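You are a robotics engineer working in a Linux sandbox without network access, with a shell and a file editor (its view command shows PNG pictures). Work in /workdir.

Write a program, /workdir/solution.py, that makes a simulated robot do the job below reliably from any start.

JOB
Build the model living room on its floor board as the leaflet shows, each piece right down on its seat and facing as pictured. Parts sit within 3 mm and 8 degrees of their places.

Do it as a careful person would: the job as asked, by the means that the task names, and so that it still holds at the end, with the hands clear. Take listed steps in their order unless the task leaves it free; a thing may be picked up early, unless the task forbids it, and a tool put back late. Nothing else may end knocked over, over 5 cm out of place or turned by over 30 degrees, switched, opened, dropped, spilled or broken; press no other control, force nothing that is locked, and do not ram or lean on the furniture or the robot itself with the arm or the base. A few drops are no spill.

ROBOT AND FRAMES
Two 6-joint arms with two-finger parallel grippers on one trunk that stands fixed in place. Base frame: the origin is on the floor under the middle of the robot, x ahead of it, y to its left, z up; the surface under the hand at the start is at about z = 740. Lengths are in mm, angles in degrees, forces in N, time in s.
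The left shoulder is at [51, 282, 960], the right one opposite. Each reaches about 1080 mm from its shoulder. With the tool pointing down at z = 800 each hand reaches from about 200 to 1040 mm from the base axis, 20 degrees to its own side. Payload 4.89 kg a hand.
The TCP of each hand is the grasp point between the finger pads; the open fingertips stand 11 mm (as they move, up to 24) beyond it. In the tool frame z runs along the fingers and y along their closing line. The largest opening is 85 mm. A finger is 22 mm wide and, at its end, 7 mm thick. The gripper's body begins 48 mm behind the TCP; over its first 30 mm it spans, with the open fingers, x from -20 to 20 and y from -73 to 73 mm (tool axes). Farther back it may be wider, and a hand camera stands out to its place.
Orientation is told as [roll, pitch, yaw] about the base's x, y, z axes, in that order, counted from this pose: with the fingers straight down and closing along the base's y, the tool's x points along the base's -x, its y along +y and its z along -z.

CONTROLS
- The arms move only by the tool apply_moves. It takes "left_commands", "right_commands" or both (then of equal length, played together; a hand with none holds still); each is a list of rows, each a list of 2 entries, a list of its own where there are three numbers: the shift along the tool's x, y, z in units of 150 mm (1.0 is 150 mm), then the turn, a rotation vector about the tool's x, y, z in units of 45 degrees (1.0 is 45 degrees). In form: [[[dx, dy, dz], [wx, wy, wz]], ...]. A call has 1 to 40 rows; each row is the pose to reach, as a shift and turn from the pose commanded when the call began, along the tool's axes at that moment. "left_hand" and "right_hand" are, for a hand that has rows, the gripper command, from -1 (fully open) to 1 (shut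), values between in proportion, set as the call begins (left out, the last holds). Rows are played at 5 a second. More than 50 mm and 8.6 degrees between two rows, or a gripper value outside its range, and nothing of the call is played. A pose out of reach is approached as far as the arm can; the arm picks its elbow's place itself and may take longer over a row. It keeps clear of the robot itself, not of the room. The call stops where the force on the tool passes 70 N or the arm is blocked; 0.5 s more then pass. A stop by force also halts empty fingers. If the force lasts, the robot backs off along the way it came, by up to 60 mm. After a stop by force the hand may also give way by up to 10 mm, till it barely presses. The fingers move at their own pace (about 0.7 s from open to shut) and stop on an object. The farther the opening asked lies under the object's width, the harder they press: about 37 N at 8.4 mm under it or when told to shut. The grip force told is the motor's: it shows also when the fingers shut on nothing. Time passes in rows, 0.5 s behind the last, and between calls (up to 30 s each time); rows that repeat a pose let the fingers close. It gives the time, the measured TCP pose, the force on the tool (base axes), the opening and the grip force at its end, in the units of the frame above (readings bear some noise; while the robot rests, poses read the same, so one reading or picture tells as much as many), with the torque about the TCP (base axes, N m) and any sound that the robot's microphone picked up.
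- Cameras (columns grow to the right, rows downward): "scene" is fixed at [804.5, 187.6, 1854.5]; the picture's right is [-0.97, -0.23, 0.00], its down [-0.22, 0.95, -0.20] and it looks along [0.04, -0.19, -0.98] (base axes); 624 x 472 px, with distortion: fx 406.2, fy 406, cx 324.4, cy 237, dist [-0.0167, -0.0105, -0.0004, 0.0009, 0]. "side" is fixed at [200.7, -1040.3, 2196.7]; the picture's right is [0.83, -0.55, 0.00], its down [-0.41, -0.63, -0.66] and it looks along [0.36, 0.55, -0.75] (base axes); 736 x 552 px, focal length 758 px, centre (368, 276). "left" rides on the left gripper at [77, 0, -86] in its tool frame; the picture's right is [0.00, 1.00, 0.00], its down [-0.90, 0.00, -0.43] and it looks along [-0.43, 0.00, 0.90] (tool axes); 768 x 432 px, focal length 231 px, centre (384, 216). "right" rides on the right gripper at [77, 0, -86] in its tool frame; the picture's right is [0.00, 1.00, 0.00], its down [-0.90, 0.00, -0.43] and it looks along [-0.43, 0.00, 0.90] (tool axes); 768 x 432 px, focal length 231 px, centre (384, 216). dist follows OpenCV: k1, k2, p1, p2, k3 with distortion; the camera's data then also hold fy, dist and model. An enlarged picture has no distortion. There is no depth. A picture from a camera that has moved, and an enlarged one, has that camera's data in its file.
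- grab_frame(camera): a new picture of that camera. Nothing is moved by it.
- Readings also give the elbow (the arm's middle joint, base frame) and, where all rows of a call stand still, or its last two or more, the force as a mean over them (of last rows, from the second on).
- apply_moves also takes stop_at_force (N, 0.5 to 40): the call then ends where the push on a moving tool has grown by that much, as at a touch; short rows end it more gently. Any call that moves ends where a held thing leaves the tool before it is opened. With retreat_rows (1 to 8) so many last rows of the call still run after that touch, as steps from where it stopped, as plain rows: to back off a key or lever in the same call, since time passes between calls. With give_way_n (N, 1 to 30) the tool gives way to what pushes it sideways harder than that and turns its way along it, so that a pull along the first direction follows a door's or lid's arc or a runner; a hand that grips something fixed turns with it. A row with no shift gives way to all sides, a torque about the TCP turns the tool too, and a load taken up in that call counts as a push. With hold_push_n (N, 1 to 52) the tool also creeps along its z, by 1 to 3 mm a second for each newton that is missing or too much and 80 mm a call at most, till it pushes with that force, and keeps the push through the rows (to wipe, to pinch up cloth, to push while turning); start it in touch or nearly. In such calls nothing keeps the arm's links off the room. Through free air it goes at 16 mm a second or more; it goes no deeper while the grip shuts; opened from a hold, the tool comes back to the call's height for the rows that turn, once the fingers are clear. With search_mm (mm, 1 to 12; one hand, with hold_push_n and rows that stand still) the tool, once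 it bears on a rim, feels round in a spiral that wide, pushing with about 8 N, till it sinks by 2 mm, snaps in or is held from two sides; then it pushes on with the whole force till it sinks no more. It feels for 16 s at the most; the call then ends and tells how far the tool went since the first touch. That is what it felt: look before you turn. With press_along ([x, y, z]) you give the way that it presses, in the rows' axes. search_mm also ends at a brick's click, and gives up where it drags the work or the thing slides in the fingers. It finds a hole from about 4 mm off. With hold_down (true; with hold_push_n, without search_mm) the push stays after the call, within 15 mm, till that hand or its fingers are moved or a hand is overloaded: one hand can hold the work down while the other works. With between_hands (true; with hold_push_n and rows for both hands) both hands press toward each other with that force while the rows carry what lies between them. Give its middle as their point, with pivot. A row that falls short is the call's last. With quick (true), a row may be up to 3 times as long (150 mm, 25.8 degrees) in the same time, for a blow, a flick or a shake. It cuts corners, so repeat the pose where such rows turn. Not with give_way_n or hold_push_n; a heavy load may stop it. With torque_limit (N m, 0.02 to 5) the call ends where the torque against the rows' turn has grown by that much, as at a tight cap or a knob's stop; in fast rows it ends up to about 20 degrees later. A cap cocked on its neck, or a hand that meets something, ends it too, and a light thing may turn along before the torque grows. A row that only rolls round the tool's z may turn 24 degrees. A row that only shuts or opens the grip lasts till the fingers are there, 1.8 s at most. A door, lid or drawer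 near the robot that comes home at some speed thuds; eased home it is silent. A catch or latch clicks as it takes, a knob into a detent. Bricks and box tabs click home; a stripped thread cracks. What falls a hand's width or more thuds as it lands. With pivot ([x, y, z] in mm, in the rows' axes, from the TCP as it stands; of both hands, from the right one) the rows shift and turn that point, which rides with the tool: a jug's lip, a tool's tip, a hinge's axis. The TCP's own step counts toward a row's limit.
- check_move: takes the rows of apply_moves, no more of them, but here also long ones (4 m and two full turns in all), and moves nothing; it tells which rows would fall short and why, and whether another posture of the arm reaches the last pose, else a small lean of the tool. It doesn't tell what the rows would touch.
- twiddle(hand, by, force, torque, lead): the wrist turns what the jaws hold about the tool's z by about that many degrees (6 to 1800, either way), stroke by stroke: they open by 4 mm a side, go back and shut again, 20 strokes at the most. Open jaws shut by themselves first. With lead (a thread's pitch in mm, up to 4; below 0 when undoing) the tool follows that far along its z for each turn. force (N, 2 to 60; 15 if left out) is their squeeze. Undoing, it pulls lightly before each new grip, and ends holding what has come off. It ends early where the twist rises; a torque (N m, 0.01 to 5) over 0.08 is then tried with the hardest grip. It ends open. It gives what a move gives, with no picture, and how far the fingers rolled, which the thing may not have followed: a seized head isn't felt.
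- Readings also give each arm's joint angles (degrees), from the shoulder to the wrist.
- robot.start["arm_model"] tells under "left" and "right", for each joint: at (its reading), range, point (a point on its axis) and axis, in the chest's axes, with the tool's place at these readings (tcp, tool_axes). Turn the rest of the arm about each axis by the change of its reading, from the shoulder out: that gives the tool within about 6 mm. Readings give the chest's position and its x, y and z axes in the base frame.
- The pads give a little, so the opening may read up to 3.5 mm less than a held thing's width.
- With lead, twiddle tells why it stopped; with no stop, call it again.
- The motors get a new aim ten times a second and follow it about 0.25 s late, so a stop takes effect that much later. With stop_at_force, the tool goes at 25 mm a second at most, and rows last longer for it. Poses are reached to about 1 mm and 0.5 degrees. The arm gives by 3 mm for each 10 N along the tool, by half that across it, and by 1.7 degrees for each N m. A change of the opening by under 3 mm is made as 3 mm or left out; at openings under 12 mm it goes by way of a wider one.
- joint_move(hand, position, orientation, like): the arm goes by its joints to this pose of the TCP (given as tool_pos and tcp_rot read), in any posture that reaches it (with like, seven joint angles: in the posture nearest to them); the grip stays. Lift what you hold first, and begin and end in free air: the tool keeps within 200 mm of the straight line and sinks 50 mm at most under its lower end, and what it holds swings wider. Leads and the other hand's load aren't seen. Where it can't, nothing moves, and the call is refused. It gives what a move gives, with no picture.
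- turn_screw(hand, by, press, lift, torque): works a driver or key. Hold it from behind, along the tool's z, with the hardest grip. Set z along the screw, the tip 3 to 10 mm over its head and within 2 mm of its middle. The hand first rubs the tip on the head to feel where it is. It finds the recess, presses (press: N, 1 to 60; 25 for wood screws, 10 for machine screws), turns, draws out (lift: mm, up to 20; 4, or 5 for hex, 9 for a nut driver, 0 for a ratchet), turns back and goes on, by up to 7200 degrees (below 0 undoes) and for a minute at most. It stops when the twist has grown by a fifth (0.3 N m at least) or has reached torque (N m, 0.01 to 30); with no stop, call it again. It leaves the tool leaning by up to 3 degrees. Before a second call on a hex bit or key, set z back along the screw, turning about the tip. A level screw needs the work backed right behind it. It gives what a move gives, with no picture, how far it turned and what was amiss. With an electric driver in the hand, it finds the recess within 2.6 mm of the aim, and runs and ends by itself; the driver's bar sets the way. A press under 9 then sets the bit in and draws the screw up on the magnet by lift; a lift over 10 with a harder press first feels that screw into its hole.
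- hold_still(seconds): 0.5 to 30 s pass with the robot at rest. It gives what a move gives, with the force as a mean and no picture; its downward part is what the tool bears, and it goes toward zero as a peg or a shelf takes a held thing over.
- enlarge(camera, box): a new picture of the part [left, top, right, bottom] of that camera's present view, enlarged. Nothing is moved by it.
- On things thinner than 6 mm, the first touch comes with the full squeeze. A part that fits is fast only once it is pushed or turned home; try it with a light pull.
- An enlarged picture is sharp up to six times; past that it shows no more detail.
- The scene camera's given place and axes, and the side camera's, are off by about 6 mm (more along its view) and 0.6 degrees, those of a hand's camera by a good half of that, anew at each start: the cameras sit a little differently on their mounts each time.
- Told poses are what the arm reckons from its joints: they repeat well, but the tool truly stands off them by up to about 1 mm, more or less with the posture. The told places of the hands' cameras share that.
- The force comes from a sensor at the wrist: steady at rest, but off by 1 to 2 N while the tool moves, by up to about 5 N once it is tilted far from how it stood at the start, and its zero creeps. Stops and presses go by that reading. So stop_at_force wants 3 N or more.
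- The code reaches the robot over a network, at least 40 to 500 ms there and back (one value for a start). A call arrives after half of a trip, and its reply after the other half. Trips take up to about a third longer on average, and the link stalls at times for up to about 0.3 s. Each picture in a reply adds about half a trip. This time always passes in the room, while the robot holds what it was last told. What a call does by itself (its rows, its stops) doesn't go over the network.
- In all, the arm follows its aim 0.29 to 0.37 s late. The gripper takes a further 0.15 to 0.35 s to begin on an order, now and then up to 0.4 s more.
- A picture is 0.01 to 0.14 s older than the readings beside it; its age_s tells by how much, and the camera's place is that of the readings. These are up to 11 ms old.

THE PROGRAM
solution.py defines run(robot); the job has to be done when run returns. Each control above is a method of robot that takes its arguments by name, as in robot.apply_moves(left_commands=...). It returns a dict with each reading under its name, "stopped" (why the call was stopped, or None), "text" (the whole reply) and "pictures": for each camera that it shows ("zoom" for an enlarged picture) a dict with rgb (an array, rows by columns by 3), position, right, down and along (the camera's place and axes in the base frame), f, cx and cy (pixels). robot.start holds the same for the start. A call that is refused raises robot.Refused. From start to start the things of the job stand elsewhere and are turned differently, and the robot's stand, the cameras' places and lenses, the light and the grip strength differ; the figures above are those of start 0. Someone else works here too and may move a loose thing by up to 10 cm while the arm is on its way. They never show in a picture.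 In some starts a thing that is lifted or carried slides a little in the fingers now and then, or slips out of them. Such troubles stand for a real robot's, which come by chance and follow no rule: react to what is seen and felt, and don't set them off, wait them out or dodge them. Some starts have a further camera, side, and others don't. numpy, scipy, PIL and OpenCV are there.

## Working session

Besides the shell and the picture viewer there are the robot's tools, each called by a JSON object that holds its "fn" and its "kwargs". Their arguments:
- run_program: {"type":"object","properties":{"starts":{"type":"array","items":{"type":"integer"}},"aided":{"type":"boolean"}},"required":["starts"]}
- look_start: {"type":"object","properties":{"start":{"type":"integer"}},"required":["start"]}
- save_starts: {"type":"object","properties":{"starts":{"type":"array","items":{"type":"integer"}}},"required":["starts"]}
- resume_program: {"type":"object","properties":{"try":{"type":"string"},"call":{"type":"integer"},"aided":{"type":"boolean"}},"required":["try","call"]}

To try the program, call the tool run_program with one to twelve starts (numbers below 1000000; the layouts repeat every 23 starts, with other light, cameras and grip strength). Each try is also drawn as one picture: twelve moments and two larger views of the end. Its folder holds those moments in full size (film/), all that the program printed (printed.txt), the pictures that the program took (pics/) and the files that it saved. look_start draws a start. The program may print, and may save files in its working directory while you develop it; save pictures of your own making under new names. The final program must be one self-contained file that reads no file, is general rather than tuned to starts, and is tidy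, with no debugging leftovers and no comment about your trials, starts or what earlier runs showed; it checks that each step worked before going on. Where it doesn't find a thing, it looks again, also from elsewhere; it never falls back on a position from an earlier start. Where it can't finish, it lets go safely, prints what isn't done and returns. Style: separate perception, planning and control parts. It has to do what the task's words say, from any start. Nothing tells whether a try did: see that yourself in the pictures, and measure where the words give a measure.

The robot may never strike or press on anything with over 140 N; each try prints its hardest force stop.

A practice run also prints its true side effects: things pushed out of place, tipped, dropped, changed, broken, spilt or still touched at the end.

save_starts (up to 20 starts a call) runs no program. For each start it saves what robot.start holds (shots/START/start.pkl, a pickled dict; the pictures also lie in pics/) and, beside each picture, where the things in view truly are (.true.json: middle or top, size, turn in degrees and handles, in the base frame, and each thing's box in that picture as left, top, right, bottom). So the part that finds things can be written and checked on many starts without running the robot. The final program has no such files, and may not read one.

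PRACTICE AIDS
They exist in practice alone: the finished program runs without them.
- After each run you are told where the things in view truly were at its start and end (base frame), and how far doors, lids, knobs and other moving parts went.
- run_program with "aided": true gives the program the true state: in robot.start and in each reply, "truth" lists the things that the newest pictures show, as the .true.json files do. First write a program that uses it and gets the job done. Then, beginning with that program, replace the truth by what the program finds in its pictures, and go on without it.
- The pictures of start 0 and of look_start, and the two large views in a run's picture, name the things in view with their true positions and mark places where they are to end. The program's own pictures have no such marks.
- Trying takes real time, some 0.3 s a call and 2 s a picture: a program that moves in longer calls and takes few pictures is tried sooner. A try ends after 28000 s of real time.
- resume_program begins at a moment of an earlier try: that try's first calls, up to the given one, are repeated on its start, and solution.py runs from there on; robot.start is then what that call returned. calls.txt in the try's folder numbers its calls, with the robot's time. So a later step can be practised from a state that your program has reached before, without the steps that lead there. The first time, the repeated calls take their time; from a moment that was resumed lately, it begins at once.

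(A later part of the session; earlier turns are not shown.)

```bash
cd /workdir && cat src/p6_control.py
```

```text
# ======================================================================================
# Control
# ======================================================================================

HOME_WITHIN = 2.4
SEARCHES = 3


class Setback(Exception):
    """A step didn't go as planned."""


class Unseen(Setback):
    """A piece doesn't show where it was thought to be."""


class Arm:
    """One arm: its readings, what it holds, and its moves."""

    def __init__(self, robot, hand):
        self.robot, self.hand = robot, hand
        self.bias, self.load = np.zeros(6), None
        self.home = shift(420, 480 * HANDS[hand], 1050) @ TOOL_DOWN
        self.note(robot.start)

    def note(self, reply):
        def reading(name):
            return reply[f"{self.hand}_{name}"]

        axes = Rotation.from_euler("xyz", reading("tcp_rot"), degrees=True).as_matrix()
        self.told = pose(reading("tool_pos"), axes) @ TOOL_DOWN
        self.gap, self.squeeze = reading("finger_gap"), reading("grip_force")
        self.force = np.array(reading("contact_force"))

    def stands_at(self, tool):
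        """Takes note of where the tool really is at the present readings."""
        self.bias = np.r_[(tool - self.told)[:3, 3], turn_between(self.told, tool)]

    @property
    def tool(self):
        return motion(self.bias, self.told[:3, 3]) @ self.told

    def rows(self, path):
        return [[(step[:3, 3] / 150).tolist(), (turn_between(np.eye(4), step) / 45).tolist()]
                for step in inverse(self.tool) @ np.array(path)]

    def follow(self, path, gap=None, **options):
        """Moves through the poses; tells why the robot stopped short, if it did."""
        if gap is not None:
            options[f"{self.hand}_hand"] = float(np.clip(1 - 2 * gap / FULL_GAP, -1, 1))
        for first in range(0, len(path), 40):
            rows = self.rows(path[first:first + 40])
            reply = self.robot.apply_moves(**{f"{self.hand}_commands": rows}, **options)
            self.note(reply)
            if reply["stopped"]:
                return reply["stopped"]
        return None

    def through(self, *poses, step=25.0, **options):
        """Moves in straight lines and comes to rest."""
        path = [row for a, b in itertools.pairwise([self.tool, *poses]) for row in line(a, b, step, 5)]
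        return self.follow(path + path[-1:], **options)

    def reach(self, *poses, **options):
        """Like through, for a way on which nothing should stop the arm."""
        stopped = self.through(*poses, **options)
        if stopped:
            raise Setback(stopped)

    def press_down(self, path, force, **options):
        """Like follow, bearing down all the while."""
        down = -Z @ self.tool[:3, :3]
        return self.follow(path, hold_push_n=force, press_along=down.tolist(), **options)

    def set_gap(self, gap):
        self.follow([self.tool] * 3, gap)

    def grip(self, width, gently):
        """Shuts the fingers on a thing; gently: no farther than it takes to hold it."""
        for gap in (width - 3, width - 6) if gently else (0, 0):
            self.set_gap(gap)
            if self.squeeze > 5:
                return

    @property
    def empty(self):
        return self.gap < 1.5 or self.squeeze < 1.5

    def over(self, target, height):
        """The tool pose that holds the load at a height over its target."""
        return shift(z=height) @ target @ inverse(self.load.pose)

    def height_over(self, target):
        if self.empty:
            raise Setback("it has slipped out of the fingers")
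        return (self.tool @ self.load.pose - target)[2, 3]


class Worker:
    """Looks at, picks up and puts down single pieces."""

    def __init__(self, robot):
        self.robot, self.room = robot, Room()
        self.eyes = Eyes(robot, self.room)
        self.arms = {hand: Arm(robot, hand) for hand in HANDS}

    # ---- Getting about

    def go(self, arm, goal, gap=None):
        if distance(arm.tool, goal) < 6 and angle_between(arm.tool, goal) < 4:
            return arm.reach(goal, gap=gap)
        terrain = Terrain(self.room, arm.load and arm.load.piece)
        path = route(arm.hand, arm.tool, goal, arm.gap if gap is None else gap, arm.load, terrain)
        if path is None:
            raise Setback("there is no clear way")
        stopped = arm.follow(path + path[-1:], gap)
        if stopped:
            raise Setback(stopped)

    def use(self, hand):
        """Parks every arm but the given one, and gives that."""
        for arm in self.arms.values():
            if arm.hand != hand and distance(arm.tool, arm.home) > 20:
                self.go(arm, arm.home, FULL_GAP)
        return self.arms.get(hand)

    def back_off(self, arm, distance=45.0):
        """Draws the empty hand back along its fingers and on till it is in the open."""
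        arm.through(stand_off(arm.hand, arm.tool, arm.gap, Terrain(self.room), distance))

    # ---- Looking

    def overviews(self):
        """A view of the whole table from each fixed camera, with the arms out of the way."""
        for camera in ("scene", "side"):
            if camera in self.eyes.lenses:
                self.use(None)
                yield camera, self.eyes.overview(camera)

    def further_views(self):
        """Views for what the first overview doesn't show: from the side, then from the hands."""
        if "side" in self.eyes.lenses:
            self.use(None)
            yield self.eyes.align("side", self.eyes.overview("side"))
        for (hand, side), aside, azimuth in itertools.product(HANDS.items(), (330, 60), (0, 50)):
            arm = self.use(hand)
            self.go(arm, aimed(self.room.board.middle + side * aside * Y, -side * azimuth, 30, 0, 420),
                    FULL_GAP)
            yield self.eyes.wide(arm)

    def board_shots(self):
        """Three (hand, view, fit)s of the board from each hand, or none if it doesn't show."""
        room, shots = self.room, []
        for hand, side in HANDS.items():
            arm = self.use(hand)
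            for azimuth, lean, spin in ((0, 22, 0), (85, 38, 20), (10, 28, 165)):
                self.go(arm, aimed(room.board.middle + (-20, 30, 0), -side * azimuth, lean,
                                   -side * spin, 290, 8), FULL_GAP)
                view = self.eyes.middling(arm)
                fit = fit_board(room, view, 27)
                if fit.support > 0.5:
                    shots.append((hand, view, fit))
            if sum(shot[0] == hand for shot in shots) < 2:
                return []
        return shots

    def get_bearings(self):
        """Finds the board, calibrates the cameras on it, and finds the pieces."""
        room = self.room
        for camera, view in itertools.chain(self.overviews(), self.overviews()):
            room.board.pose = find_board(room, view)
            if room.board.pose is not None:
                room.leaflet.pose = find_leaflet(room, view)
                shots = self.board_shots()
                if shots:
                    self.eyes.calibrate(shots)
                    room.centre = room.board.pose[:3, 3]
                    room.leaflet.pose = find_leaflet(room, self.eyes.align(camera, view))
                    return self.track_down(view)
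                room.board.pose = None
        raise Setback("the floor board isn't to be seen")

    def survey(self):
        """Checks all pieces from above and looks for those that aren't where they were."""
        view = next(self.overviews())[1]
        follow_board(self.room, view, 120)
        recheck(self.room, view, self.room.pieces)
        self.track_down(view)

    def track_down(self, first_view):
        """Searches one view after another for the lost pieces: upright, and then fallen."""
        room, views = self.room, itertools.chain([first_view], self.further_views())
        sought = [piece for piece in room.lost() if piece.searches < SEARCHES]
        for piece in sought:
            piece.searches += 1
        while sought and (view := next(views, None)):
            ground = room.ground(3)
            ground = ground[view.contains(ground)]
            for piece in sought:
                if piece.last_pose is None:
                    self.follow_up(piece, search(piece.part, [np.eye(4)], view, ground, room.blinds()))
            for piece in sought:
                if piece.pose is None:
                    sightings = search(piece.part, piece.part.rests(), view, ground, room.blinds())[:3]
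                    if piece.last_pose is not None and view is first_view:
                        sightings.append(Sighting(room.sunk(piece.part, piece.last_pose), LIKELY, 1))
                    self.examine(piece, sorted(sightings, key=lambda lead: -lead.quality))
            sought = [piece for piece in sought if piece.pose is None]

    def follow_up(self, piece, sightings):
        """Takes a sure sighting as it is, and has a close look at doubtful ones."""
        for sighting in sightings[:3]:
            if sighting.quality > SURE:
                piece.pose = sighting.pose
                return
            with contextlib.suppress(Unseen):
                self.inspect(piece, sighting.pose, *self.look_at(piece, sighting.pose))
                return

    def examine(self, piece, leads):
        """Looks from several sides at the places where a piece may lie anyhow, till it is found."""
        room, part, visited = self.room, piece.part, []
        for lead, *_ in leads:
            if piece.pose is None and all(distance(lead @ pose(part.middle), at) > 40 for at in visited):
                visited.append(lead @ pose(part.middle))
                with contextlib.suppress(Unseen):
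                    views = []
                    for _ in range(3):
                        views.append(self.view_of(piece, lead, views)[1])
                    found = find_tumbled(part, lead, room.space_around(part, lead), views, room.blinds())
                    if found.quality > 0.8 * LIKELY:
                        frame = room.laid_level(part, found.pose)
                        self.inspect(piece, frame, *self.look_at(piece, frame))

    def view_of(self, piece, frame, earlier=()):
        """Takes a view, unlike the earlier ones, of a piece's supposed place; gives arm and view."""
        arm = self.use(nearer_hand(frame[:3, 3]))
        place = next(viewpoints(arm.hand, arm.tool, piece, frame, self.room, earlier), None)
        if place is None:
            raise Unseen("there is no place to see it from")
        self.go(arm, place, FULL_GAP)
        return arm, self.eyes.wide(arm)

    def look_at(self, piece, frame):
        """Takes a wide and a close view, with a hand's camera, of where a piece is thought to be."""
        arm, wide = self.view_of(piece, frame)
        return wide, self.eyes.close(arm, wide, apply(frame, piece.part.hull.corners), 20)

    def inspect(self, piece, frame, wide, close):
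        """Measures a loose piece, thought to be near a pose, and its neighbours from close by.

        Tells whether it shows which way round the piece is.
        """
        room, part = self.room, piece.part
        recheck(room, wide, [other for other in room.loose()
                             if other is not piece and distance(other.pose, frame) < 220])
        others = room.blinds(piece)
        sighting = find_near(part, frame, close, others)
        frame, clear = right_way_round(part, sighting.pose, [close], others)
        if frame is not sighting.pose:
            sighting = find_near(part, room.laid_level(part, frame), close, others, [3])
        if sighting.quality < LIKELY or clashes(part, sighting.pose, others):
            piece.lose()
            raise Unseen("it isn't where it was")
        piece.pose = sighting.pose
        return clear

    def check_seated(self, piece, seat, wide, close):
        """Whether the views show a piece right down on its seat; if so, that is noted."""
        room, part = self.room, piece.part
        place = nearest_like(part, room.seat_pose(seat), piece.pose)
        if distance(piece.pose, place) > 8 or angle_between(piece.pose, place) > 15:
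            return False
        correction = board_correction(room, wide)
        fit = refit(part, inverse(correction) @ place, close, (1, 1, 1.5, 1.5, 1.5, 2),
                    others=room.blinds(piece))
        found = correction @ fit.pose
        place = nearest_like(part, place, found)
        if fit.support > 0.6 and distance(found, place) < 2.2 and angle_between(found, place) < 5:
            piece.pose, piece.seat = place, seat
        return piece.seat is seat

    def measure_load(self, arm, exactly):
        """The held piece's pose as the hand's camera shows it; exactly: taken against the board."""
        piece, others = arm.load.piece, self.room.blinds(arm.load.piece)
        wide = self.eyes.wide(arm)
        fit = find_held(piece.part, arm.tool @ arm.load.pose, arm.tool @ shift(z=10), wide, others)
        piece.pose = fit.pose
        if exactly:
            close = self.eyes.close(arm, wide, piece.corners, 6)
            fit = find_held(piece.part, fit.pose, arm.tool @ shift(z=10), close, others)
            piece.pose = fit.pose
        if fit.support < 0.45:
            raise Setback("it doesn't show between the fingers")
        arm.load = arm.load._replace(pose=inverse(arm.tool) @ fit.pose)
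        if exactly:
            if self.room.over_board(piece.middle) and follow_board(self.room, wide, 24):
                raise Setback("the floor board has been moved")
            arm.stands_at(board_correction(self.room, wide) @ arm.tool)
        return arm.tool @ arm.load.pose

    # ---- Handling

    def close_in(self, arm, piece, move):
        """Brings the open fingers round a piece; gives the pose before, and the piece's drift."""
        room = self.room
        ready = stand_off(arm.hand, move.take, move.opening, Terrain(room), 30)
        self.go(arm, ready, move.opening)
        close = self.eyes.close(arm, self.eyes.wide(arm), piece.corners, 12)
        sighting = find_near(piece.part, piece.pose, close, room.blinds(piece), (6, 24))
        drift = sighting.pose @ inverse(piece.pose)
        if (sighting.quality < 0.8 * LIKELY
                or np.linalg.norm(apply(drift, piece.middle) - piece.middle) > 4):
            piece.lose()
            raise Setback("it has been moved")
        nudge = pose(apply(drift, move.take[:3, 3]) - move.take[:3, 3])
        if arm.through(*(drawn_in(arm.hand, nudge @ tool, 1) for tool in (ready, move.take)),
                       step=5, stop_at_force=5):
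            self.give_up(arm, piece, move, ready, "the fingers met something on their way to it")
        return ready, nudge

    def give_up(self, arm, piece, move, ready, reason):
        """Draws the fingers back from a grasp that has failed."""
        arm.set_gap(move.opening)
        arm.through(ready)
        piece.failed_grasps.append(move.grasp)
        piece.lose()
        raise Setback(reason)

    def pick_up(self, arm, piece, move):
        ready, nudge = self.close_in(arm, piece, move)
        stages, jammed = [drawn_in(arm.hand, nudge @ tool, 1) for tool, _ in move.tipping], False
        if stages:
            arm.set_gap(move.tipping[0][1] + 5)
            jammed = arm.through(*stages, step=4, stop_at_force=20)
        if not jammed:
            arm.grip(move.width, gently=piece.part in FRAIL)
        if jammed or arm.empty or not -5 < arm.gap - move.width < (9 if stages else 4):
            if stages:
                arm.set_gap(move.tipping[0][1] + 5)
                arm.through(stages[0], step=3, stop_at_force=15)
            self.give_up(arm, piece, move, ready, "the fingers didn't shut on it")
        arm.load, piece.seat = Load(piece, inverse(move.grasp), move.width), None
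        arm.reach(drawn_in(arm.hand, shift(z=HOVER) @ arm.tool, 2), step=9)
        self.measure_load(arm, False)

    def line_up(self, arm, target):
        """Brings the load over its target till the pictures agree; gives the target as aimed at."""
        piece = arm.load.piece
        self.go(arm, gate(arm.hand, arm.over(target, 0), arm.gap, arm.load,
                          Terrain(self.room, piece)))
        for _ in range(4):
            held = self.measure_load(arm, True)
            aim = within_reach(arm.hand, arm.load, nearest_like(piece.part, target, held))
            if aim is None:
                raise Setback("it can't be put down as it is held")
            hover = arm.over(aim, HOVER)
            if distance(hover, arm.tool) < 4 and angle_between(hover, arm.tool) < 3:
                break
            above = arm.over(aim, max(HOVER, (held - aim)[2, 3]))
            arm.reach(drawn_in(arm.hand, above, 1), hover, step=5, stop_at_force=6)
        return aim

    def lower(self, arm, target, force):
        """Lowers the load till it bears; tells how high over its target it stopped."""
        arm.through(arm.over(target, 12), arm.over(target, -8), step=2, stop_at_force=force)
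        return arm.height_over(target)

    def feel_for_seat(self, arm, target):
        """Rubs the load round on what it bears on till it drops in; tells how high it ends."""
        arm.press_down([arm.tool] * 2, 16, search_mm=4)
        return arm.height_over(target)

    def let_go(self, arm, place, opening):
        arm.load.piece.pose, arm.load = place, None
        arm.set_gap(opening)
        self.back_off(arm)

    def set_down(self, arm, move):
        """Puts the load on the table, to take it anew."""
        target = self.line_up(arm, move.target)
        self.lower(arm, target, 4)
        self.let_go(arm, nearest_like(arm.load.piece.part, move.target, target), move.release)

    def mount(self, arm, move, seat):
        """Puts the load on its seat and looks whether it sits there."""
        piece = arm.load.piece
        for _ in range(3):
            target = self.line_up(arm, move.target)
            if (self.lower(arm, target, 12) < HOME_WITHIN
                    or self.feel_for_seat(arm, target) < HOME_WITHIN):
                break
            arm.reach(drawn_in(arm.hand, shift(z=HOVER - 5) @ arm.tool, 1), step=6)
        else:
            piece.failed_grasps.append(move.grasp)
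            raise Setback("it won't go down on its seat")
        self.let_go(arm, nearest_like(piece.part, self.room.seat_pose(seat), target), move.release)
        wide = self.eyes.wide(arm)
        return self.check_seated(piece, seat, wide, self.eyes.close(arm, wide, piece.corners, 10))

    def drag(self, piece, haul):
        """Slides a flat piece over the table under one hand's fingertips."""
        (hand, hold), = haul.holds.items()
        arm, tools = self.use(hand), [frame @ hold for frame in haul.path]
        self.go(arm, shift(z=30) @ tools[0], FULL_GAP)
        arm.through(shift(z=-6) @ tools[0], step=3, stop_at_force=6)
        stopped = arm.press_down([arm.tool] * 2 + tools[1:], 10)
        piece.pose = level(piece.pose, arm.tool @ inverse(hold))
        self.back_off(arm, 10)
        self.back_off(arm, 25)
        if stopped:
            raise Setback(stopped)

    def both(self, holds, path, **options):
        """Moves both hands such that the frame in which they have these holds follows the path."""
        for first in range(0, len(path), 40):
            frames = np.array(path[first:first + 40])
            reply = self.robot.apply_moves(**options, **{
                f"{hand}_commands": arm.rows(frames @ holds[hand]) for hand, arm in self.arms.items()})
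            for arm in self.arms.values():
                arm.note(reply)
            if reply["stopped"]:
                return reply["stopped"]
        return None

    def lift_by_the_ends(self, piece, haul):
        """Carries a piece that is pinched between the shut fingers of both hands."""
        start, apart = haul.path[0], parted(haul.holds, 10)
        for hand, arm in self.arms.items():
            self.go(arm, stand_off(hand, start @ apart[hand], 0, Terrain(self.room), 30), 0)
            self.eyes.wide(arm)
            arm.reach(start @ apart[hand], step=5, stop_at_force=6)
        self.both(parted(haul.holds, -4), [start] * 2, stop_at_force=6)
        holds = {hand: inverse(start) @ arm.tool for hand, arm in self.arms.items()}
        stopped = self.both(holds, [start] * 2 + haul.path, hold_push_n=12, between_hands=True)
        piece.pose = self.arms["right"].tool @ inverse(holds["right"]) if stopped else haul.path[-1]
        holds = {hand: arm.tool for hand, arm in self.arms.items()}
        self.both(parted(holds, 10), [np.eye(4)] * 2, stop_at_force=30)
        for arm in self.arms.values():
            self.back_off(arm)
        if stopped:
            raise Setback(stopped)

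    def put_aside(self, arm):
        """Sets the load down on the table by feel."""
        target = landing(arm.hand, arm.load, self.room)
        if target is None:
            raise Setback("there is no place to put it down")
        self.go(arm, drawn_in(arm.hand, arm.over(target, 45), 2))
        self.lower(arm, target, 4)
        self.let_go(arm, target, min(arm.load.width + 25, FULL_GAP))

    def recover(self):
        """Gets the hands empty and into the open after a setback."""
        for arm in self.arms.values():
            if arm.load and arm.empty:
                piece = arm.load.piece
                piece.pose, arm.load = arm.tool @ arm.load.pose, None
                piece.lose()
                arm.through(drawn_in(arm.hand, shift(z=40) @ arm.tool, 3), step=10)
            if arm.load or not in_the_open(arm.hand, arm.tool, arm.gap, None, Terrain(self.room), 30):
                arm.through(drawn_in(arm.hand, shift(z=40) @ arm.tool, 3), step=10)
            if arm.load:
                self.put_aside(arm)

    def free_hands(self):
        """The last resort: lowers what is still held onto whatever is under it, and lets go."""
        for arm in self.arms.values():
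            if arm.load:
                arm.through(shift(z=self.room.table - arm.tool[2, 3]) @ arm.tool, step=5, stop_at_force=4)
                self.let_go(arm, arm.tool @ arm.load.pose, min(arm.gap + 12, FULL_GAP))
```

```bash
cd /workdir && cat src/p4b_room.py; cat dev/sec.sh dev/brief.sh
```

```text
# ======================================================================================
# Perception: the room and the cameras
# ======================================================================================

TABLE_AHEAD = np.array([800.0, 0.0, 740.0])
TABLE_AROUND_BOARD = np.array([400.0, 580.0])
TABLE = block(*2 * TABLE_AROUND_BOARD, (-100, -3))


class Piece:
    """One thing in the room: its pose (None: not known) and the seat that it has been put on."""

    def __init__(self, part):
        self.part, self.pose, self.seat = part, None, None
        self.last_pose, self.searches, self.attempts, self.failed_grasps = None, 0, 0, []

    def lose(self):
        if self.pose is not None:
            self.last_pose, self.pose, self.searches = self.pose, None, 0

    @property
    def middle(self):
        return apply(self.pose, self.part.middle)

    @property
    def corners(self):
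        return apply(self.pose, self.part.hull.corners)


class Room:
    """What is known of the table, the board, the leaflet and the pieces."""

    def __init__(self):
        self.board, self.leaflet = Piece(BOARD), Piece(LEAFLET)
        self.pieces = [Piece(seat.part) for step in STEPS for seat in step]
        self.centre = TABLE_AHEAD

    @property
    def table(self):
        return self.centre[2]

    def things(self, but=None):
        return [thing for thing in (self.board, self.leaflet, *self.pieces)
                if thing.pose is not None and thing is not but]

    def blinds(self, but=None):
        """The bodies that may hide a thing, lowered a little so as not to hide what is on them."""
        table = [([TABLE], pose(self.centre))] if self.board in self.things(but) else []
        return table + [(thing.part.solids, shift(z=-1.5) @ thing.pose) for thing in self.things(but)]

    def over_board(self, points, margin=0.0):
        local = apply(inverse(self.board.pose), points)[..., :2]
        return (np.abs(local) < BOARD.size[:2] / 2 + margin).all(axis=-1)

    def ground(self, step, margin=0.0):
        """Points all over the board's floor and the table, up to a margin from its edges."""
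        points = lattice(TABLE_AROUND_BOARD.max(), step)
        points = points[(np.abs(points[:, :2]) <= TABLE_AROUND_BOARD - margin).all(axis=1)]
        points += self.centre
        if self.board.pose is not None:
            points[self.over_board(points), 2] += BOARD_HEIGHT
        return points

    def sunk(self, part, frame):
        """The pose, raised or lowered till the part touches the table or the board."""
        floor = self.table + BOARD_HEIGHT * self.over_board(apply(frame, part.middle))
        return shift(z=floor - apply(frame, part.hull.corners)[:, 2].min()) @ frame

    def space_around(self, part, frame):
        """Points, from the table up, where a part may lie that is thought to be near this pose."""
        radius, step = 65 + part.radius / 2, max(4, part.radius / 12)
        offsets = lattice(radius, step, np.eye(3))
        offsets = offsets[(np.hypot(*offsets.T[:2]) < radius) & (np.abs(offsets[:, 2]) < 62)]
        return apply(frame, part.core) * [1, 1, 0] + (self.table + 65) * Z + offsets

    def laid_level(self, part, frame):
        """The pose flat on the table or the board, if the part is all but in it; else the frame."""
        middle, normals = apply(frame, part.middle), part.hull.planes[:, :3] @ frame[:3, :3].T
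        flat = self.sunk(part, swing(normals[normals[:, 2].argmin()], -Z, middle) @ frame)
        return flat if np.abs(apply(flat - frame, part.hull.corners)).max() < 2.5 else frame

    def bare_table(self, view):
        points = self.ground(18)
        points = points[points[:, 2] < self.table + 1]
        return points[view.sees(points, self.blinds())]

    def loose(self):
        return [piece for piece in self.pieces if piece.pose is not None and piece.seat is None]

    def lost(self):
        """The pieces whose places aren't known, the large ones first."""
        return sorted((piece for piece in self.pieces if piece.pose is None),
                      key=lambda piece: -piece.part.radius)

    def on_seat(self, seat):
        return next((piece for piece in self.pieces if piece.seat is seat), None)

    def seat_pose(self, seat):
        return next(thing.pose for thing in self.things() if thing.part is seat.on) @ seat.pose


def nearest_like(part, target, frame):
    """Of the poses that are as good as the target, the one that is turned most like the frame."""
    local = target[:3, :3].T @ frame[:3, :3]
    angle = heading((local[0, 0] + local[1, 1], local[1, 0] - local[0, 1]))
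    if part.turns:
        angle = np.round(angle * part.turns / 360) * 360 / part.turns
    return target @ turn(Z, angle)


def find_board(room, view):
    """The board's rough pose, or None, in a view whose camera may be off along its sight."""
    for height in (0, 12, -12, 24, -24):
        for sighting in search(BOARD, [np.eye(4)], view, room.ground(8) + height * Z):
            return shift(z=-height) @ sighting.pose
    return None


def fit_board(room, view, radius):
    """The board's pose as it shows in a view whose camera may be off by some radius."""
    frames = [turn(Z, angle, room.board.middle) @ room.board.pose for angle in (-1.5, 0, 1.5)]
    offsets = np.vstack([lattice(radius, 3) + k * radius / 3 * Z for k in range(-2, 3)])
    frame = best_nearby(BOARD, frames, offsets, view, 3.0, screened=True)[0]
    for reach in (7.0, 2.5):
        fit = fit_part(BOARD, frame, [view], (6, 6, 6, 0.5, 0.5, 1), reach=reach,
                       others=room.blinds(room.board))
        frame = fit.pose
    return fit


def by_its_rim(view, image, sheet, size, frame, radius):
    """The pose, within a radius of the frame, in which a rectangle's margin stands out best in
    the image from all round it; sheet is the rectangle's pose in that frame."""
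    def rim(grown):
        corners = np.array([X + Y, Y - X, -X - Y, X - Y, X + Y]) * (np.r_[size, 0] / 2 + grown)
        return np.vstack([np.linspace(a, b, 18)[1:-1] for a, b in itertools.pairwise(corners)])

    def contrast(turned, offsets):
        inside, outside = (sample(image, view.project(apply(turned @ sheet, rim(grown)), offsets))
                           for grown in (-4, 5))
        return np.tanh((inside - outside) / 0.4).mean(axis=1)

    for offsets, angles in ((lattice(radius, 4), range(-20, 21, 2)), (lattice(8, 1), (-1, 0, 1))):
        scores = np.array([contrast(frame @ turn(Z, angle), offsets) for angle in angles])
        angle, offset = np.unravel_index(scores.argmax(), scores.shape)
        frame = pose(offsets[offset]) @ frame @ turn(Z, angles[angle])
    return frame


def find_leaflet(room, view):
    """The pose of the leaflet, which stands somewhere behind the board."""
    light, sheet = np.log(view.smooth(1.5)[..., 0] + 1), LEAFLET_PLANE @ shift(z=155) @ turn(X, 90)
    behind = room.board.pose @ shift(220) @ turn(Z, -90)
    return by_its_rim(view, light, sheet, (424, 304), behind, 180)


def board_in_place(room, view):
    return fit_part(BOARD, room.board.pose, [view], (0.7, 0.7, 0.7, 0.01, 0.01, 0.01), reach=2.5,
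                    others=room.blinds(room.board))


def board_correction(room, view):
    """The small shift that takes things from where a hand's view shows them to where they are."""
    fit = board_in_place(room, view)
    trusted = fit.support > 0.5 and fit.seen > 150
    return room.board.pose @ inverse(fit.pose) if trusted else np.eye(4)


def follow_board(room, view, radius):
    """Tells whether the view shows that the board has been moved; follows it within a radius."""
    board, fit = room.board, board_in_place(room, view)
    if fit.support > 0.85 or fit.seen < 300:
        return False
    wood = np.maximum(view.likeness("oak"), view.likeness("rug"))
    guess = by_its_rim(view, wood, shift(z=BOARD_HEIGHT), BOARD.size[:2], board.pose, radius)
    riders, sightings = [piece for piece in room.pieces if piece.seat is not None], []
    for frame in (board.pose, guess):
        drift = shift(z=-1.5) @ frame @ inverse(board.pose)
        others = [(piece.part.solids, drift @ piece.pose) for piece in riders]
        sightings.append(find_near(BOARD, frame, view, others, [9], lenience=1))
    found = max(sightings, key=lambda sighting: sighting.quality)
    moved = (found.quality > max(fit.support + 0.1, SURE)
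             and np.abs(apply(found.pose - board.pose, BOARD.hull.corners)).max() > 2)
    if moved:
        for thing in (*riders, board):
            thing.pose = found.pose @ inverse(board.pose) @ thing.pose
    return moved or fit.support < 0.45


class Eyes:
    """Takes pictures and makes views of them, with the errors of the cameras taken out."""

    def __init__(self, robot, room):
        self.robot, self.room = robot, room
        self.lenses = robot.start["pictures"]
        self.mount_error = {camera: np.eye(4) for camera in self.lenses}
        self.arm_error = {hand: np.zeros(3) for hand in HANDS}

    def enlarged(self, camera, box):
        return self.robot.enlarge(camera=camera, box=[float(n) for n in box])["pictures"]["zoom"]

    def overview(self, camera):
        """A sharp view of the whole table from a fixed camera."""
        whole = self.robot.grab_frame(camera=camera)["pictures"][camera]
        place = told_pose(whole) @ self.mount_error[camera]
        rough = View(whole, place)
        pixels = rough.project(self.room.ground(40) + 40 * Z).clip(0, rough.size)
        low, high, size = pixels.min(axis=0), pixels.max(axis=0), rough.size / 2.7
        counts = np.ceil((high - low - 0.06 * size) / (0.94 * size)).astype(int).clip(1)
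        corners = [np.linspace(low[k], high[k] - size[k], counts[k]).clip(0, rough.size[k] - size[k])
                   for k in (0, 1)]
        tiles = [self.enlarged(camera, np.r_[at, at + size]) for at in itertools.product(*corners)]
        view = View(mosaic(whole, tiles, 2.5), place)
        view.balance(self.room.bare_table(view))
        return view

    def align(self, camera, view):
        """Corrects a fixed camera's pose by how the board shows in its view; gives that view."""
        fit = fit_board(self.room, view, 30)
        if fit.support > 0.5:
            true = self.room.board.pose @ inverse(fit.pose) @ view.camera
            self.mount_error[camera] = self.mount_error[camera] @ inverse(view.camera) @ true
            view.camera = true
        return view

    def from_hand(self, arm, picture):
        told = pose(self.arm_error[arm.hand]) @ told_pose(picture)
        arm.stands_at(told @ inverse(CAMERA_MOUNT))
        return View(picture, told @ self.mount_error[arm.hand],
                    [(hand_solids(round(arm.gap)), arm.tool)])

    def middling(self, arm):
        """The middle of a hand camera's view, with the fingertips in it."""
        size = np.array(self.lenses[arm.hand]["rgb"].shape[1::-1])
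        return self.from_hand(arm, self.enlarged(arm.hand, np.r_[0.18 * size, 0.82 * size]))

    def wide(self, arm):
        view = self.from_hand(arm, self.robot.grab_frame(camera=arm.hand)["pictures"][arm.hand])
        view.balance(self.room.bare_table(view))
        return view

    def close(self, arm, wide, points, margin):
        """The part of a hand camera's wide view that shows the points and a margin, enlarged."""
        pixels = wide.project(points, margin * np.vstack([np.eye(3), -np.eye(3)]))
        pixels = pixels.reshape(-1, 2).clip(0, wide.size)
        low, high = pixels.min(axis=0), pixels.max(axis=0)
        half = wide.size * np.clip(((high - low) / wide.size).max(), 0.25, 1) / 2
        if half[0] > 0.4 * wide.size[0]:
            return wide
        middle = np.clip((low + high) / 2, half, wide.size - half)
        view = self.from_hand(arm, self.enlarged(arm.hand, np.r_[middle - half, middle + half]))
        grid = (lattice(0.45, 0.05)[:, :2] + 0.5) * view.size
        in_wide = (grid - view.centre) * wide.focal / view.focal + wide.centre
        view.rgb *= np.median((sample(wide.rgb, in_wide) + 1) / (sample(view.rgb, grid) + 1), axis=0)
        return view

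    def calibrate(self, shots):
        """Finds the errors of the hands' cameras, and the board, from (hand, view, board fit)s."""
        corners = lattice(100, 100) + BOARD_HEIGHT * Z
        start, hands = self.room.board.pose, list(HANDS)
        pinned = {}

        def unpack(values):
            return ({hand: motion(values[6 * k:6 * k + 6]) for k, hand in enumerate(hands)},
                    {hand: HANDS[hand] * values[12:15] / 2 for hand in hands},
                    start @ pose(values[15:18]) @ turn(Z, values[18]))

        def misfit(values):
            mounts, arms, board = unpack(values)
            rows = [values[:15] * np.r_[np.tile([0.1, 0.1, 0.05, 1, 1, 1], 2), [0.2] * 3]]
            for hand, view, fit in shots:
                camera = pose(arms[hand]) @ view.camera @ mounts[hand]
                rows.append(apply(camera @ inverse(view.camera) @ fit.pose - board, corners).ravel())
            rows += [6 * apply(CAMERA_MOUNT @ mounts[hand], tcp) for hand, tcp in pinned.items()]
            return np.concatenate(rows)

        values = least_squares(misfit, np.zeros(19), loss="soft_l1").x
        for hand, error in unpack(values)[0].items():
            mount = CAMERA_MOUNT @ error
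            views = [view.moved_to(mount) for owner, view, _ in shots if owner == hand]
            pads = max((fit_part(OPEN_PADS, shift(z=z), views, (2, 2, 3, 0.02, 0.02, 0.02), reach=2)
                        for z in (0, -2.5, 2.5, -5, 5)), key=lambda fit: fit.support)
            if pads.support > 0.55:
                pinned[hand] = apply(inverse(mount), pads.pose[:3, 3])
        mounts, self.arm_error, self.room.board.pose = unpack(least_squares(misfit, values).x)
        self.mount_error.update(mounts)


def recheck(room, view, pieces):
    """Corrects the loose pieces by a view; those it should show and doesn't are lost or unseated."""
    for piece in pieces:
        if piece.pose is None or not view.contains(piece.corners).all():
            continue
        others = room.blinds(piece)
        sighting = settle(piece.part, piece.pose, view, others, lenience=0.3)
        if sighting.share < 0.7:
            continue
        if piece.seat is not None:
            piece.seat = piece.seat if sighting.quality > POSSIBLE else None
            continue
        if sighting.quality < LIKELY:
            sighting = find_near(piece.part, piece.pose, view, others, [9], 0.3)
        if sighting.quality < POSSIBLE:
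            piece.lose()
        elif sighting.quality > LIKELY:
            piece.pose = sighting.pose


#!/bin/bash
# sec.sh run_start pattern [count]: sections of a trace
f=$(printf "/workdir/runs/%03d_start%s/trace.txt" ${1%_*} ${1#*_})
awk -v p="$2" -v n=${3:-1} '/^==/{on=($0~p); if(on)k++; if(k>n)exit} on' $f | cut -c1-150
#!/bin/bash
# brief.sh run_start pattern [count]: sections without routine lines
sh /workdir/dev/sec.sh "$@" | grep -v "^   \(board\|held\|near\)" | sed 's/  */ /g' | awk '!s[$0]++'
```

```bash
cd /workdir && cat dev/trace.py dev/drop.py; grep -n "^==" runs/019_start55/trace.txt | cut -c1-140; grep -n -A14 Traceback runs/019_start55/printed.txt runs/019_start55/trace.txt | cut -c1-200 | tail -30
```

```text
# ---- development tracing ----
import pickle as _pk, time as _tm, traceback as _tb
np.set_printoptions(precision=1,suppress=True,linewidth=200,floatmode='fixed')
_S={'n':0,'calls':0,'log':[],'w':None,'truth':{},'last':None}
def _rel(A,B):
    return np.r_[(B-A)[:3,3],turn_between(A,B)]
def _loc(A,B):
    D=inverse(A)@B; return np.r_[D[:3,3],turn_between(np.eye(4),D)]
class _Robot:
    def __init__(s,r): s.r=r; s.start=r.start; s.Refused=r.Refused
    def __getattr__(s,k):
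        def call(**kw):
            _S['calls']+=1; rep=getattr(s.r,k)(**kw)
            for p in rep.get('pictures',{}).values(): _S['n']+=1; p['n']=_S['n']
            if rep.get('stopped'): print('   stop:',rep['stopped'][:110]) if 'as much as was asked' not in rep['stopped'] else 0
            if k not in('enlarge','grab_frame'):
                _S['last']=rep
                for l in rep['text'].split('\n'):
                    if any(w in l.lower() for w in('sound','heard','short','thud','click','search','felt')): print('   text:',l[:200])
            _S['log'].append(('call',k,kw,{a:b for a,b in rep.items() if a!='pictures'}))
            return rep
        return call
_vi=View.__init__
def _vinit(s,picture,camera,screens=()): _vi(s,picture,camera,screens); s.n=picture.get('n',_S['n'])
View.__init__=_vinit
def _note(kind,part,F,view,**kw):
    w=_S['w']; _S['log'].append(('fit',kind,part.name,F,view.n,view.camera.copy(),dict(kw,things=[(t.part.name,t.pose) for t in w.room.things()],arms={h:(a.tool,a.gap) for h,a in w.arms.items()})))
def _wrap(owner,name,after=None,before=None):
    f=owner[name] if isinstance(owner,dict) else getattr(owner,name)
    def g(*a,**k):
        if before: before(*a,**k)
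        r=f(*a,**k)
        if after: after(r,*a,**k)
        return r
    owner.__setitem__(name,g) if isinstance(owner,dict) else setattr(owner,name,g)
_G=globals()
def _plan(r,piece,seat,room,*a,**k):
    m,fin=r; p=piece
    if m is None: return print('   no plan',piece.pose[:3,3],piece.pose[2,:3])
    a,b=solve_arm(m.hand,m.take),solve_arm(m.hand,m.target@m.grasp); tip=apply(m.grasp,fingertip(m.width)*Z)
    print(f'   plan {p.pose[:2,3]} {"" if fin else "VIA "+str(m.target[:2,3])} {m.hand[0]} w{m.width:.0f} o{m.opening:.0f}/{m.release:.0f} tilt{np.degrees(np.arccos(np.clip(-m.grasp[2,2],-1,1))):.0f} tip{tip} skew{angle_between(m.take,p.pose@m.grasp):.0f} lean{np.degrees(np.arccos(min(1,m.target[2,2]))):.0f} sl{a.slack:.0f}/{b.slack:.0f} c{m.cost:.1f}')
_wrap(_G,'plan',lambda *a:(_plan(*a),_S.pop('inplan')),lambda *a:_S.__setitem__('inplan',1))
_wrap(_G,'clearing_move',lambda r,piece,room:_S.get('inplan') or _plan((r,False),piece,None,room) or r and print('     from',piece.pose[2,:3],'to',r.target[2,:3]))
_wrap(_G,'righting_haul',lambda r,piece,room:print('   haul',piece.middle,heading(piece.pose[:3,0]).round(),r and (list(r.holds),apply(r.path[-1],piece.part.middle),heading(r.path[-1][:3,0]).round(),len(r.path))))
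def _tum(r,part,guess,points,views,*a):
    for v in views: _note('tumbled',part,r.pose,v,guess=guess)
    print(f'   tumbled p{views[0].n} {part.name} q{r.quality:.2f} sh{r.share:.2f}',apply(r.pose,part.middle),r.pose[2,:3],'lead',apply(guess,part.middle))
_wrap(_G,'find_tumbled',_tum)
def _rw(r,part,s,views,others):
    if len(part.twins)>1 and (not r[1] or not upright(r[0]) or r[0] is not s): print('   way',r[1],r[0][2,:3],f'turned {angle_between(s,r[0]):.0f}',[[m and round(float(m),2) for m in (f(part,r[0]@t,views[0],others) for f in (front_match,socket_match))] for t in part.twins] if part.marks else '')
_wrap(_G,'right_way_round',_rw)
_wrap(Worker,'both',lambda r,w,*a,**k:print('   both',r and r[:30],*[(a.tool[:3,3],a.force) for a in w.arms.values()]))
_wrap(_G,'attempt',before=lambda w,seat,wary:_S.__setitem__('begun',1) or _pk.dump(_S['log'],open('log.pkl','wb')) or print(f'== {seat.part.name} #{int(not wary)} call {_S["calls"]} t {_S["last"]["time_s"]:.0f} real {_tm.time()-_S["t0"]:.0f}'))
def _near(r,part,guess,view,*a,**k):
    _note('near',part,r.pose,view,guess=guess); print(f'   near p{view.n} {part.name} q{r.quality:.2f} sh{r.share:.2f}',_rel(guess,r.pose)[[0,1,5]])
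_wrap(_G,'find_near',_near)
def _held(r,part,guess,pinch,view,*a,**k):
    _note('held',part,r.pose,view,guess=guess,pinch=pinch); print(f'   held p{view.n} s{r.support:.2f} len{r.seen:.0f}',_loc(pinch,r.pose@inverse(guess)@pinch),'gap',[(a.gap,round(a.squeeze)) for a in _S['w'].arms.values() if a.load])
_wrap(_G,'find_held',_held)
for _f in('fit_part','refit'): _wrap(_G,_f,lambda r,*a,**k:_S.__setitem__('fit',r))
def _bc(r,room,view): _S['bc']=r; _S['bcn']=view.n; _note('board',BOARD,_S['fit'].pose,view); print(f'   board s{_S["fit"].support:.2f} len{_S["fit"].seen:.0f}',_rel(room.board.pose,r@room.board.pose)[:3])
_wrap(_G,'board_correction',_bc)
_wrap(Worker,'lower',lambda r,w,arm,target,*a,**k:print(f'   lower {r:.1f} off',_rel(target,arm.tool@arm.load.pose),'F',arm.force))
_wrap(Worker,'feel_for_seat',lambda r,w,arm,target,*a,**k:print(f'   FEEL {r:.1f} off',_rel(target,arm.tool@arm.load.pose),'F',arm.force))
def _cs(r,w,piece,seat,wide,close):
    if _S.pop('bcn',None)!=wide.n: return
    f=_S['fit']; _note('seat',piece.part,f.pose,close); F=_S['bc']@f.pose; print(f'   SEATED {r} p{close.n} s{f.support:.2f} len{f.seen:.0f}',_rel(nearest_like(piece.part,w.room.seat_pose(seat),F),F))
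_wrap(Worker,'check_seated',_cs)
def _cal(r,e,shots): _S['log'].append(('cal',(e.mount_error,e.arm_error))); print('cal',[round(float(s[2].support),2) for s in shots],*[_loc(np.eye(4),e.mount_error[h]) for h in HANDS],e.arm_error['left'],_loc(np.eye(4),e.room.board.pose),f'pads {_S["fit"].support:.2f}')
_wrap(Eyes,'calibrate',_cal)
def _search(r,part,rests,view,*a,**k):
    if r: _note('search',part,r[0].pose,view)
    if not r or r[0].quality<SURE or _S.get('begun'): print(f'   search p{view.n} {part.name} x{len(rests)}',*(f'q{s.quality:.2f} {s.pose[:3,3]} {s.pose[2,:3]}' for s in r[:2]))
_wrap(_G,'search',_search)
_wrap(Worker,'__init__',lambda r,w,robot:_S.__setitem__('w',w))
_run=run
def run(robot):
    _S['t0']=_tm.time()
    try: _run(_Robot(robot))
    except Exception: print(_tb.format_exc())
    print('end calls',_S['calls'],'pics',_S['n'],'t',_S['last']['time_s'],'real',round(_tm.time()-_S['t0']),'cpu',round(_tm.process_time()))
    _pk.dump(_S['log'],open('log.pkl','wb'))
_out=open('trace.txt','w')
def print(*a,**k):
    import builtins; builtins.print(*(str(x).replace('array','').replace('np.float64','') for x in a),**k,file=_out,flush=True)
    if a and not str(a[0]).startswith(('  ','==','cal')) and 'DROP' not in str(a[0]) and str(a) not in _S.setdefault('said',set()): builtins.print(*(str(x)[:600 if 'Traceb' in str(x) else 110] for x in a),**k); _S['said'].add(str(a))
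_wrap(_G,'follow_board',lambda r,room,view,radius:r and print('   BOARD moved',radius,room.board.pose[:3,3],heading(room.board.pose[:3,0]).round(1)))
_go=Worker.go; SEARCHES=2; _SHARE=0.5
def _dropping(w,arm,goal,gap=None):
    if 'rng' not in _S: _S['rng']=np.random.default_rng(int(abs(w.robot.start['left_tool_pos'][0])*10)+int(w.robot.start['pictures']['left']['rgb'].sum())%1000)
    rng=_S['rng']
    if not arm.load or getattr(arm.load.piece,'dropped',0): return _go(w,arm,goal,gap)
    arm.load.piece.dropped=1
    if rng.random()>_SHARE: return _go(w,arm,goal,gap)
    path=route(arm.hand,arm.tool,goal,arm.gap,arm.load,Terrain(w.room,arm.load.piece)); k=rng.integers(1,len(path)+1); path+=path[-1:]*4
    arm.follow(path[:k]); arm.follow(path[k:k+3],min(arm.gap+10,85)); print('   DROP at',(arm.tool@arm.load.pose)[:3,3])
    raise Setback('DROP')
Worker.go=_dropping
_att=attempt
def attempt(w,seat,wary):
    if seat.part is TRUNK and not _S.get('shoved') and _S['rng'].random()<.6:
        _S['shoved']=1; arm=w.use('left'); T=lambda x,z:w.room.board.pose@shift(x,30,z)@TOOL_DOWN
        w.go(arm,T(-155,120),0); arm.through(T(-155,32),stop_at_force=6) or arm.through(T(-141+_S['rng'].uniform(5,22),32),T(-155,32),step=3); arm.through(T(-155,120)); print('   SHOVED')
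    return _att(w,seat,wary)
6:== pouffe #0 call 31 t 86 real 283
18:== pouffe #0 call 64 t 137 real 353
31:== coffee table #0 call 82 t 161 real 384
42:== sofa base #0 call 100 t 187 real 412
55:== seat cushion #0 call 120 t 225 real 454
76:== seat cushion #0 call 156 t 293 real 529
92:== sofa arm #0 call 178 t 327 real 573
104:== sofa arm #0 call 211 t 394 real 678
122:== sofa arm #0 call 233 t 427 real 722
136:== sofa arm #0 call 267 t 495 real 814
165:== trunk #0 call 308 t 564 real 899
185:== trunk #0 call 342 t 635 real 1004
216:== side table #0 call 392 t 722 real 1111
231:== side table #0 call 434 t 790 real 1202
262:== sofa back #0 call 484 t 867 real 1300
276:== sofa back #0 call 518 t 946 real 1407
292:== lamp stand #0 call 539 t 975 real 1446
303:== sideboard #0 call 558 t 1006 real 1485
329:== sideboard #0 call 598 t 1091 real 1605
340:== tree #0 call 616 t 1116 real 1645
353:== tree #0 call 649 t 1165 real 1708
370:== tree #0 call 689 t 1226 real 1789
387:== armchair #0 call 728 t 1274 real 1860
401:== armchair #0 call 761 t 1343 real 1962
424:== tree #1 call 795 t 1408 real 2049
444:== fireplace wall #0 call 829 t 1467 real 2124
455:== window wall #0 call 847 t 1495 real 2169
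runs/019_start55/trace.txt-462-  File "solution.py", line 2625, in build
runs/019_start55/trace.txt-463-    attempt(worker, seats[k][1], wary=not troublesome)
runs/019_start55/trace.txt-464-    ~~~~~~~^^^^^^^^^^^^^^^^^^^^^^^^^^^^^^^^^^^^^^^^^^^
runs/019_start55/trace.txt-465-  File "solution.py", line 2751, in attempt
runs/019_start55/trace.txt-466-    return _att(w,seat,wary)
runs/019_start55/trace.txt-467-  File "solution.py", line 2678, in g
runs/019_start55/trace.txt-468-    r=f(*a,**k)
runs/019_start55/trace.txt-469-  File "solution.py", line 2586, in attempt
runs/019_start55/trace.txt-470-    clear_away(worker, in_the_way(piece, place, room), neighbours=2)
runs/019_start55/trace.txt-471-    ~~~~~~~~~~^^^^^^^^^^^^^^^^^^^^^^^^^^^^^^^^^^^^^^^^^^^^^^^^^^^^^^
runs/019_start55/trace.txt-472-  File "solution.py", line 2547, in clear_away
runs/019_start55/trace.txt-473-    worker.inspect(piece, piece.pose, *worker.look_at(piece, piece.pose))
runs/019_start55/trace.txt-474-    ~~~~~~~~~~~~~~^^^^^^^^^^^^^^^^^^^^^^^^^^^^^^^^^^^^^^^^^^^^^^^^^^^^^^^
runs/019_start55/trace.txt-475-  File "solution.py", line 2325, in inspect
--
runs/019_start55/trace.txt:481:Traceback (most recent call last):
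runs/019_start55/trace.txt-482-  File "solution.py", line 2725, in run
runs/019_start55/trace.txt-483-    try: _run(_Robot(robot))
runs/019_start55/trace.txt-484-         ~~~~^^^^^^^^^^^^^^^
runs/019_start55/trace.txt-485-  File "solution.py", line 2636, in run
runs/019_start55/trace.txt-486-    build(worker, setbacks)
runs/019_start55/trace.txt-487-    ~~~~~^^^^^^^^^^^^^^^^^^
runs/019_start55/trace.txt-488-  File "solution.py", line 2628, in build
runs/019_start55/trace.txt-489-    regroup(worker, setbacks)
runs/019_start55/trace.txt-490-    ~~~~~~~^^^^^^^^^^^^^^^^^^
runs/019_start55/trace.txt-491-  File "solution.py", line 2605, in regroup
runs/019_start55/trace.txt-492-    return worker.survey()
runs/019_start55/trace.txt-493-           ~~~~~~~~~~~~~^^
runs/019_start55/trace.txt-494-  File "solution.py", line 2247, in survey
runs/019_start55/trace.txt-495-    follow_board(self.room, view, 120)
```

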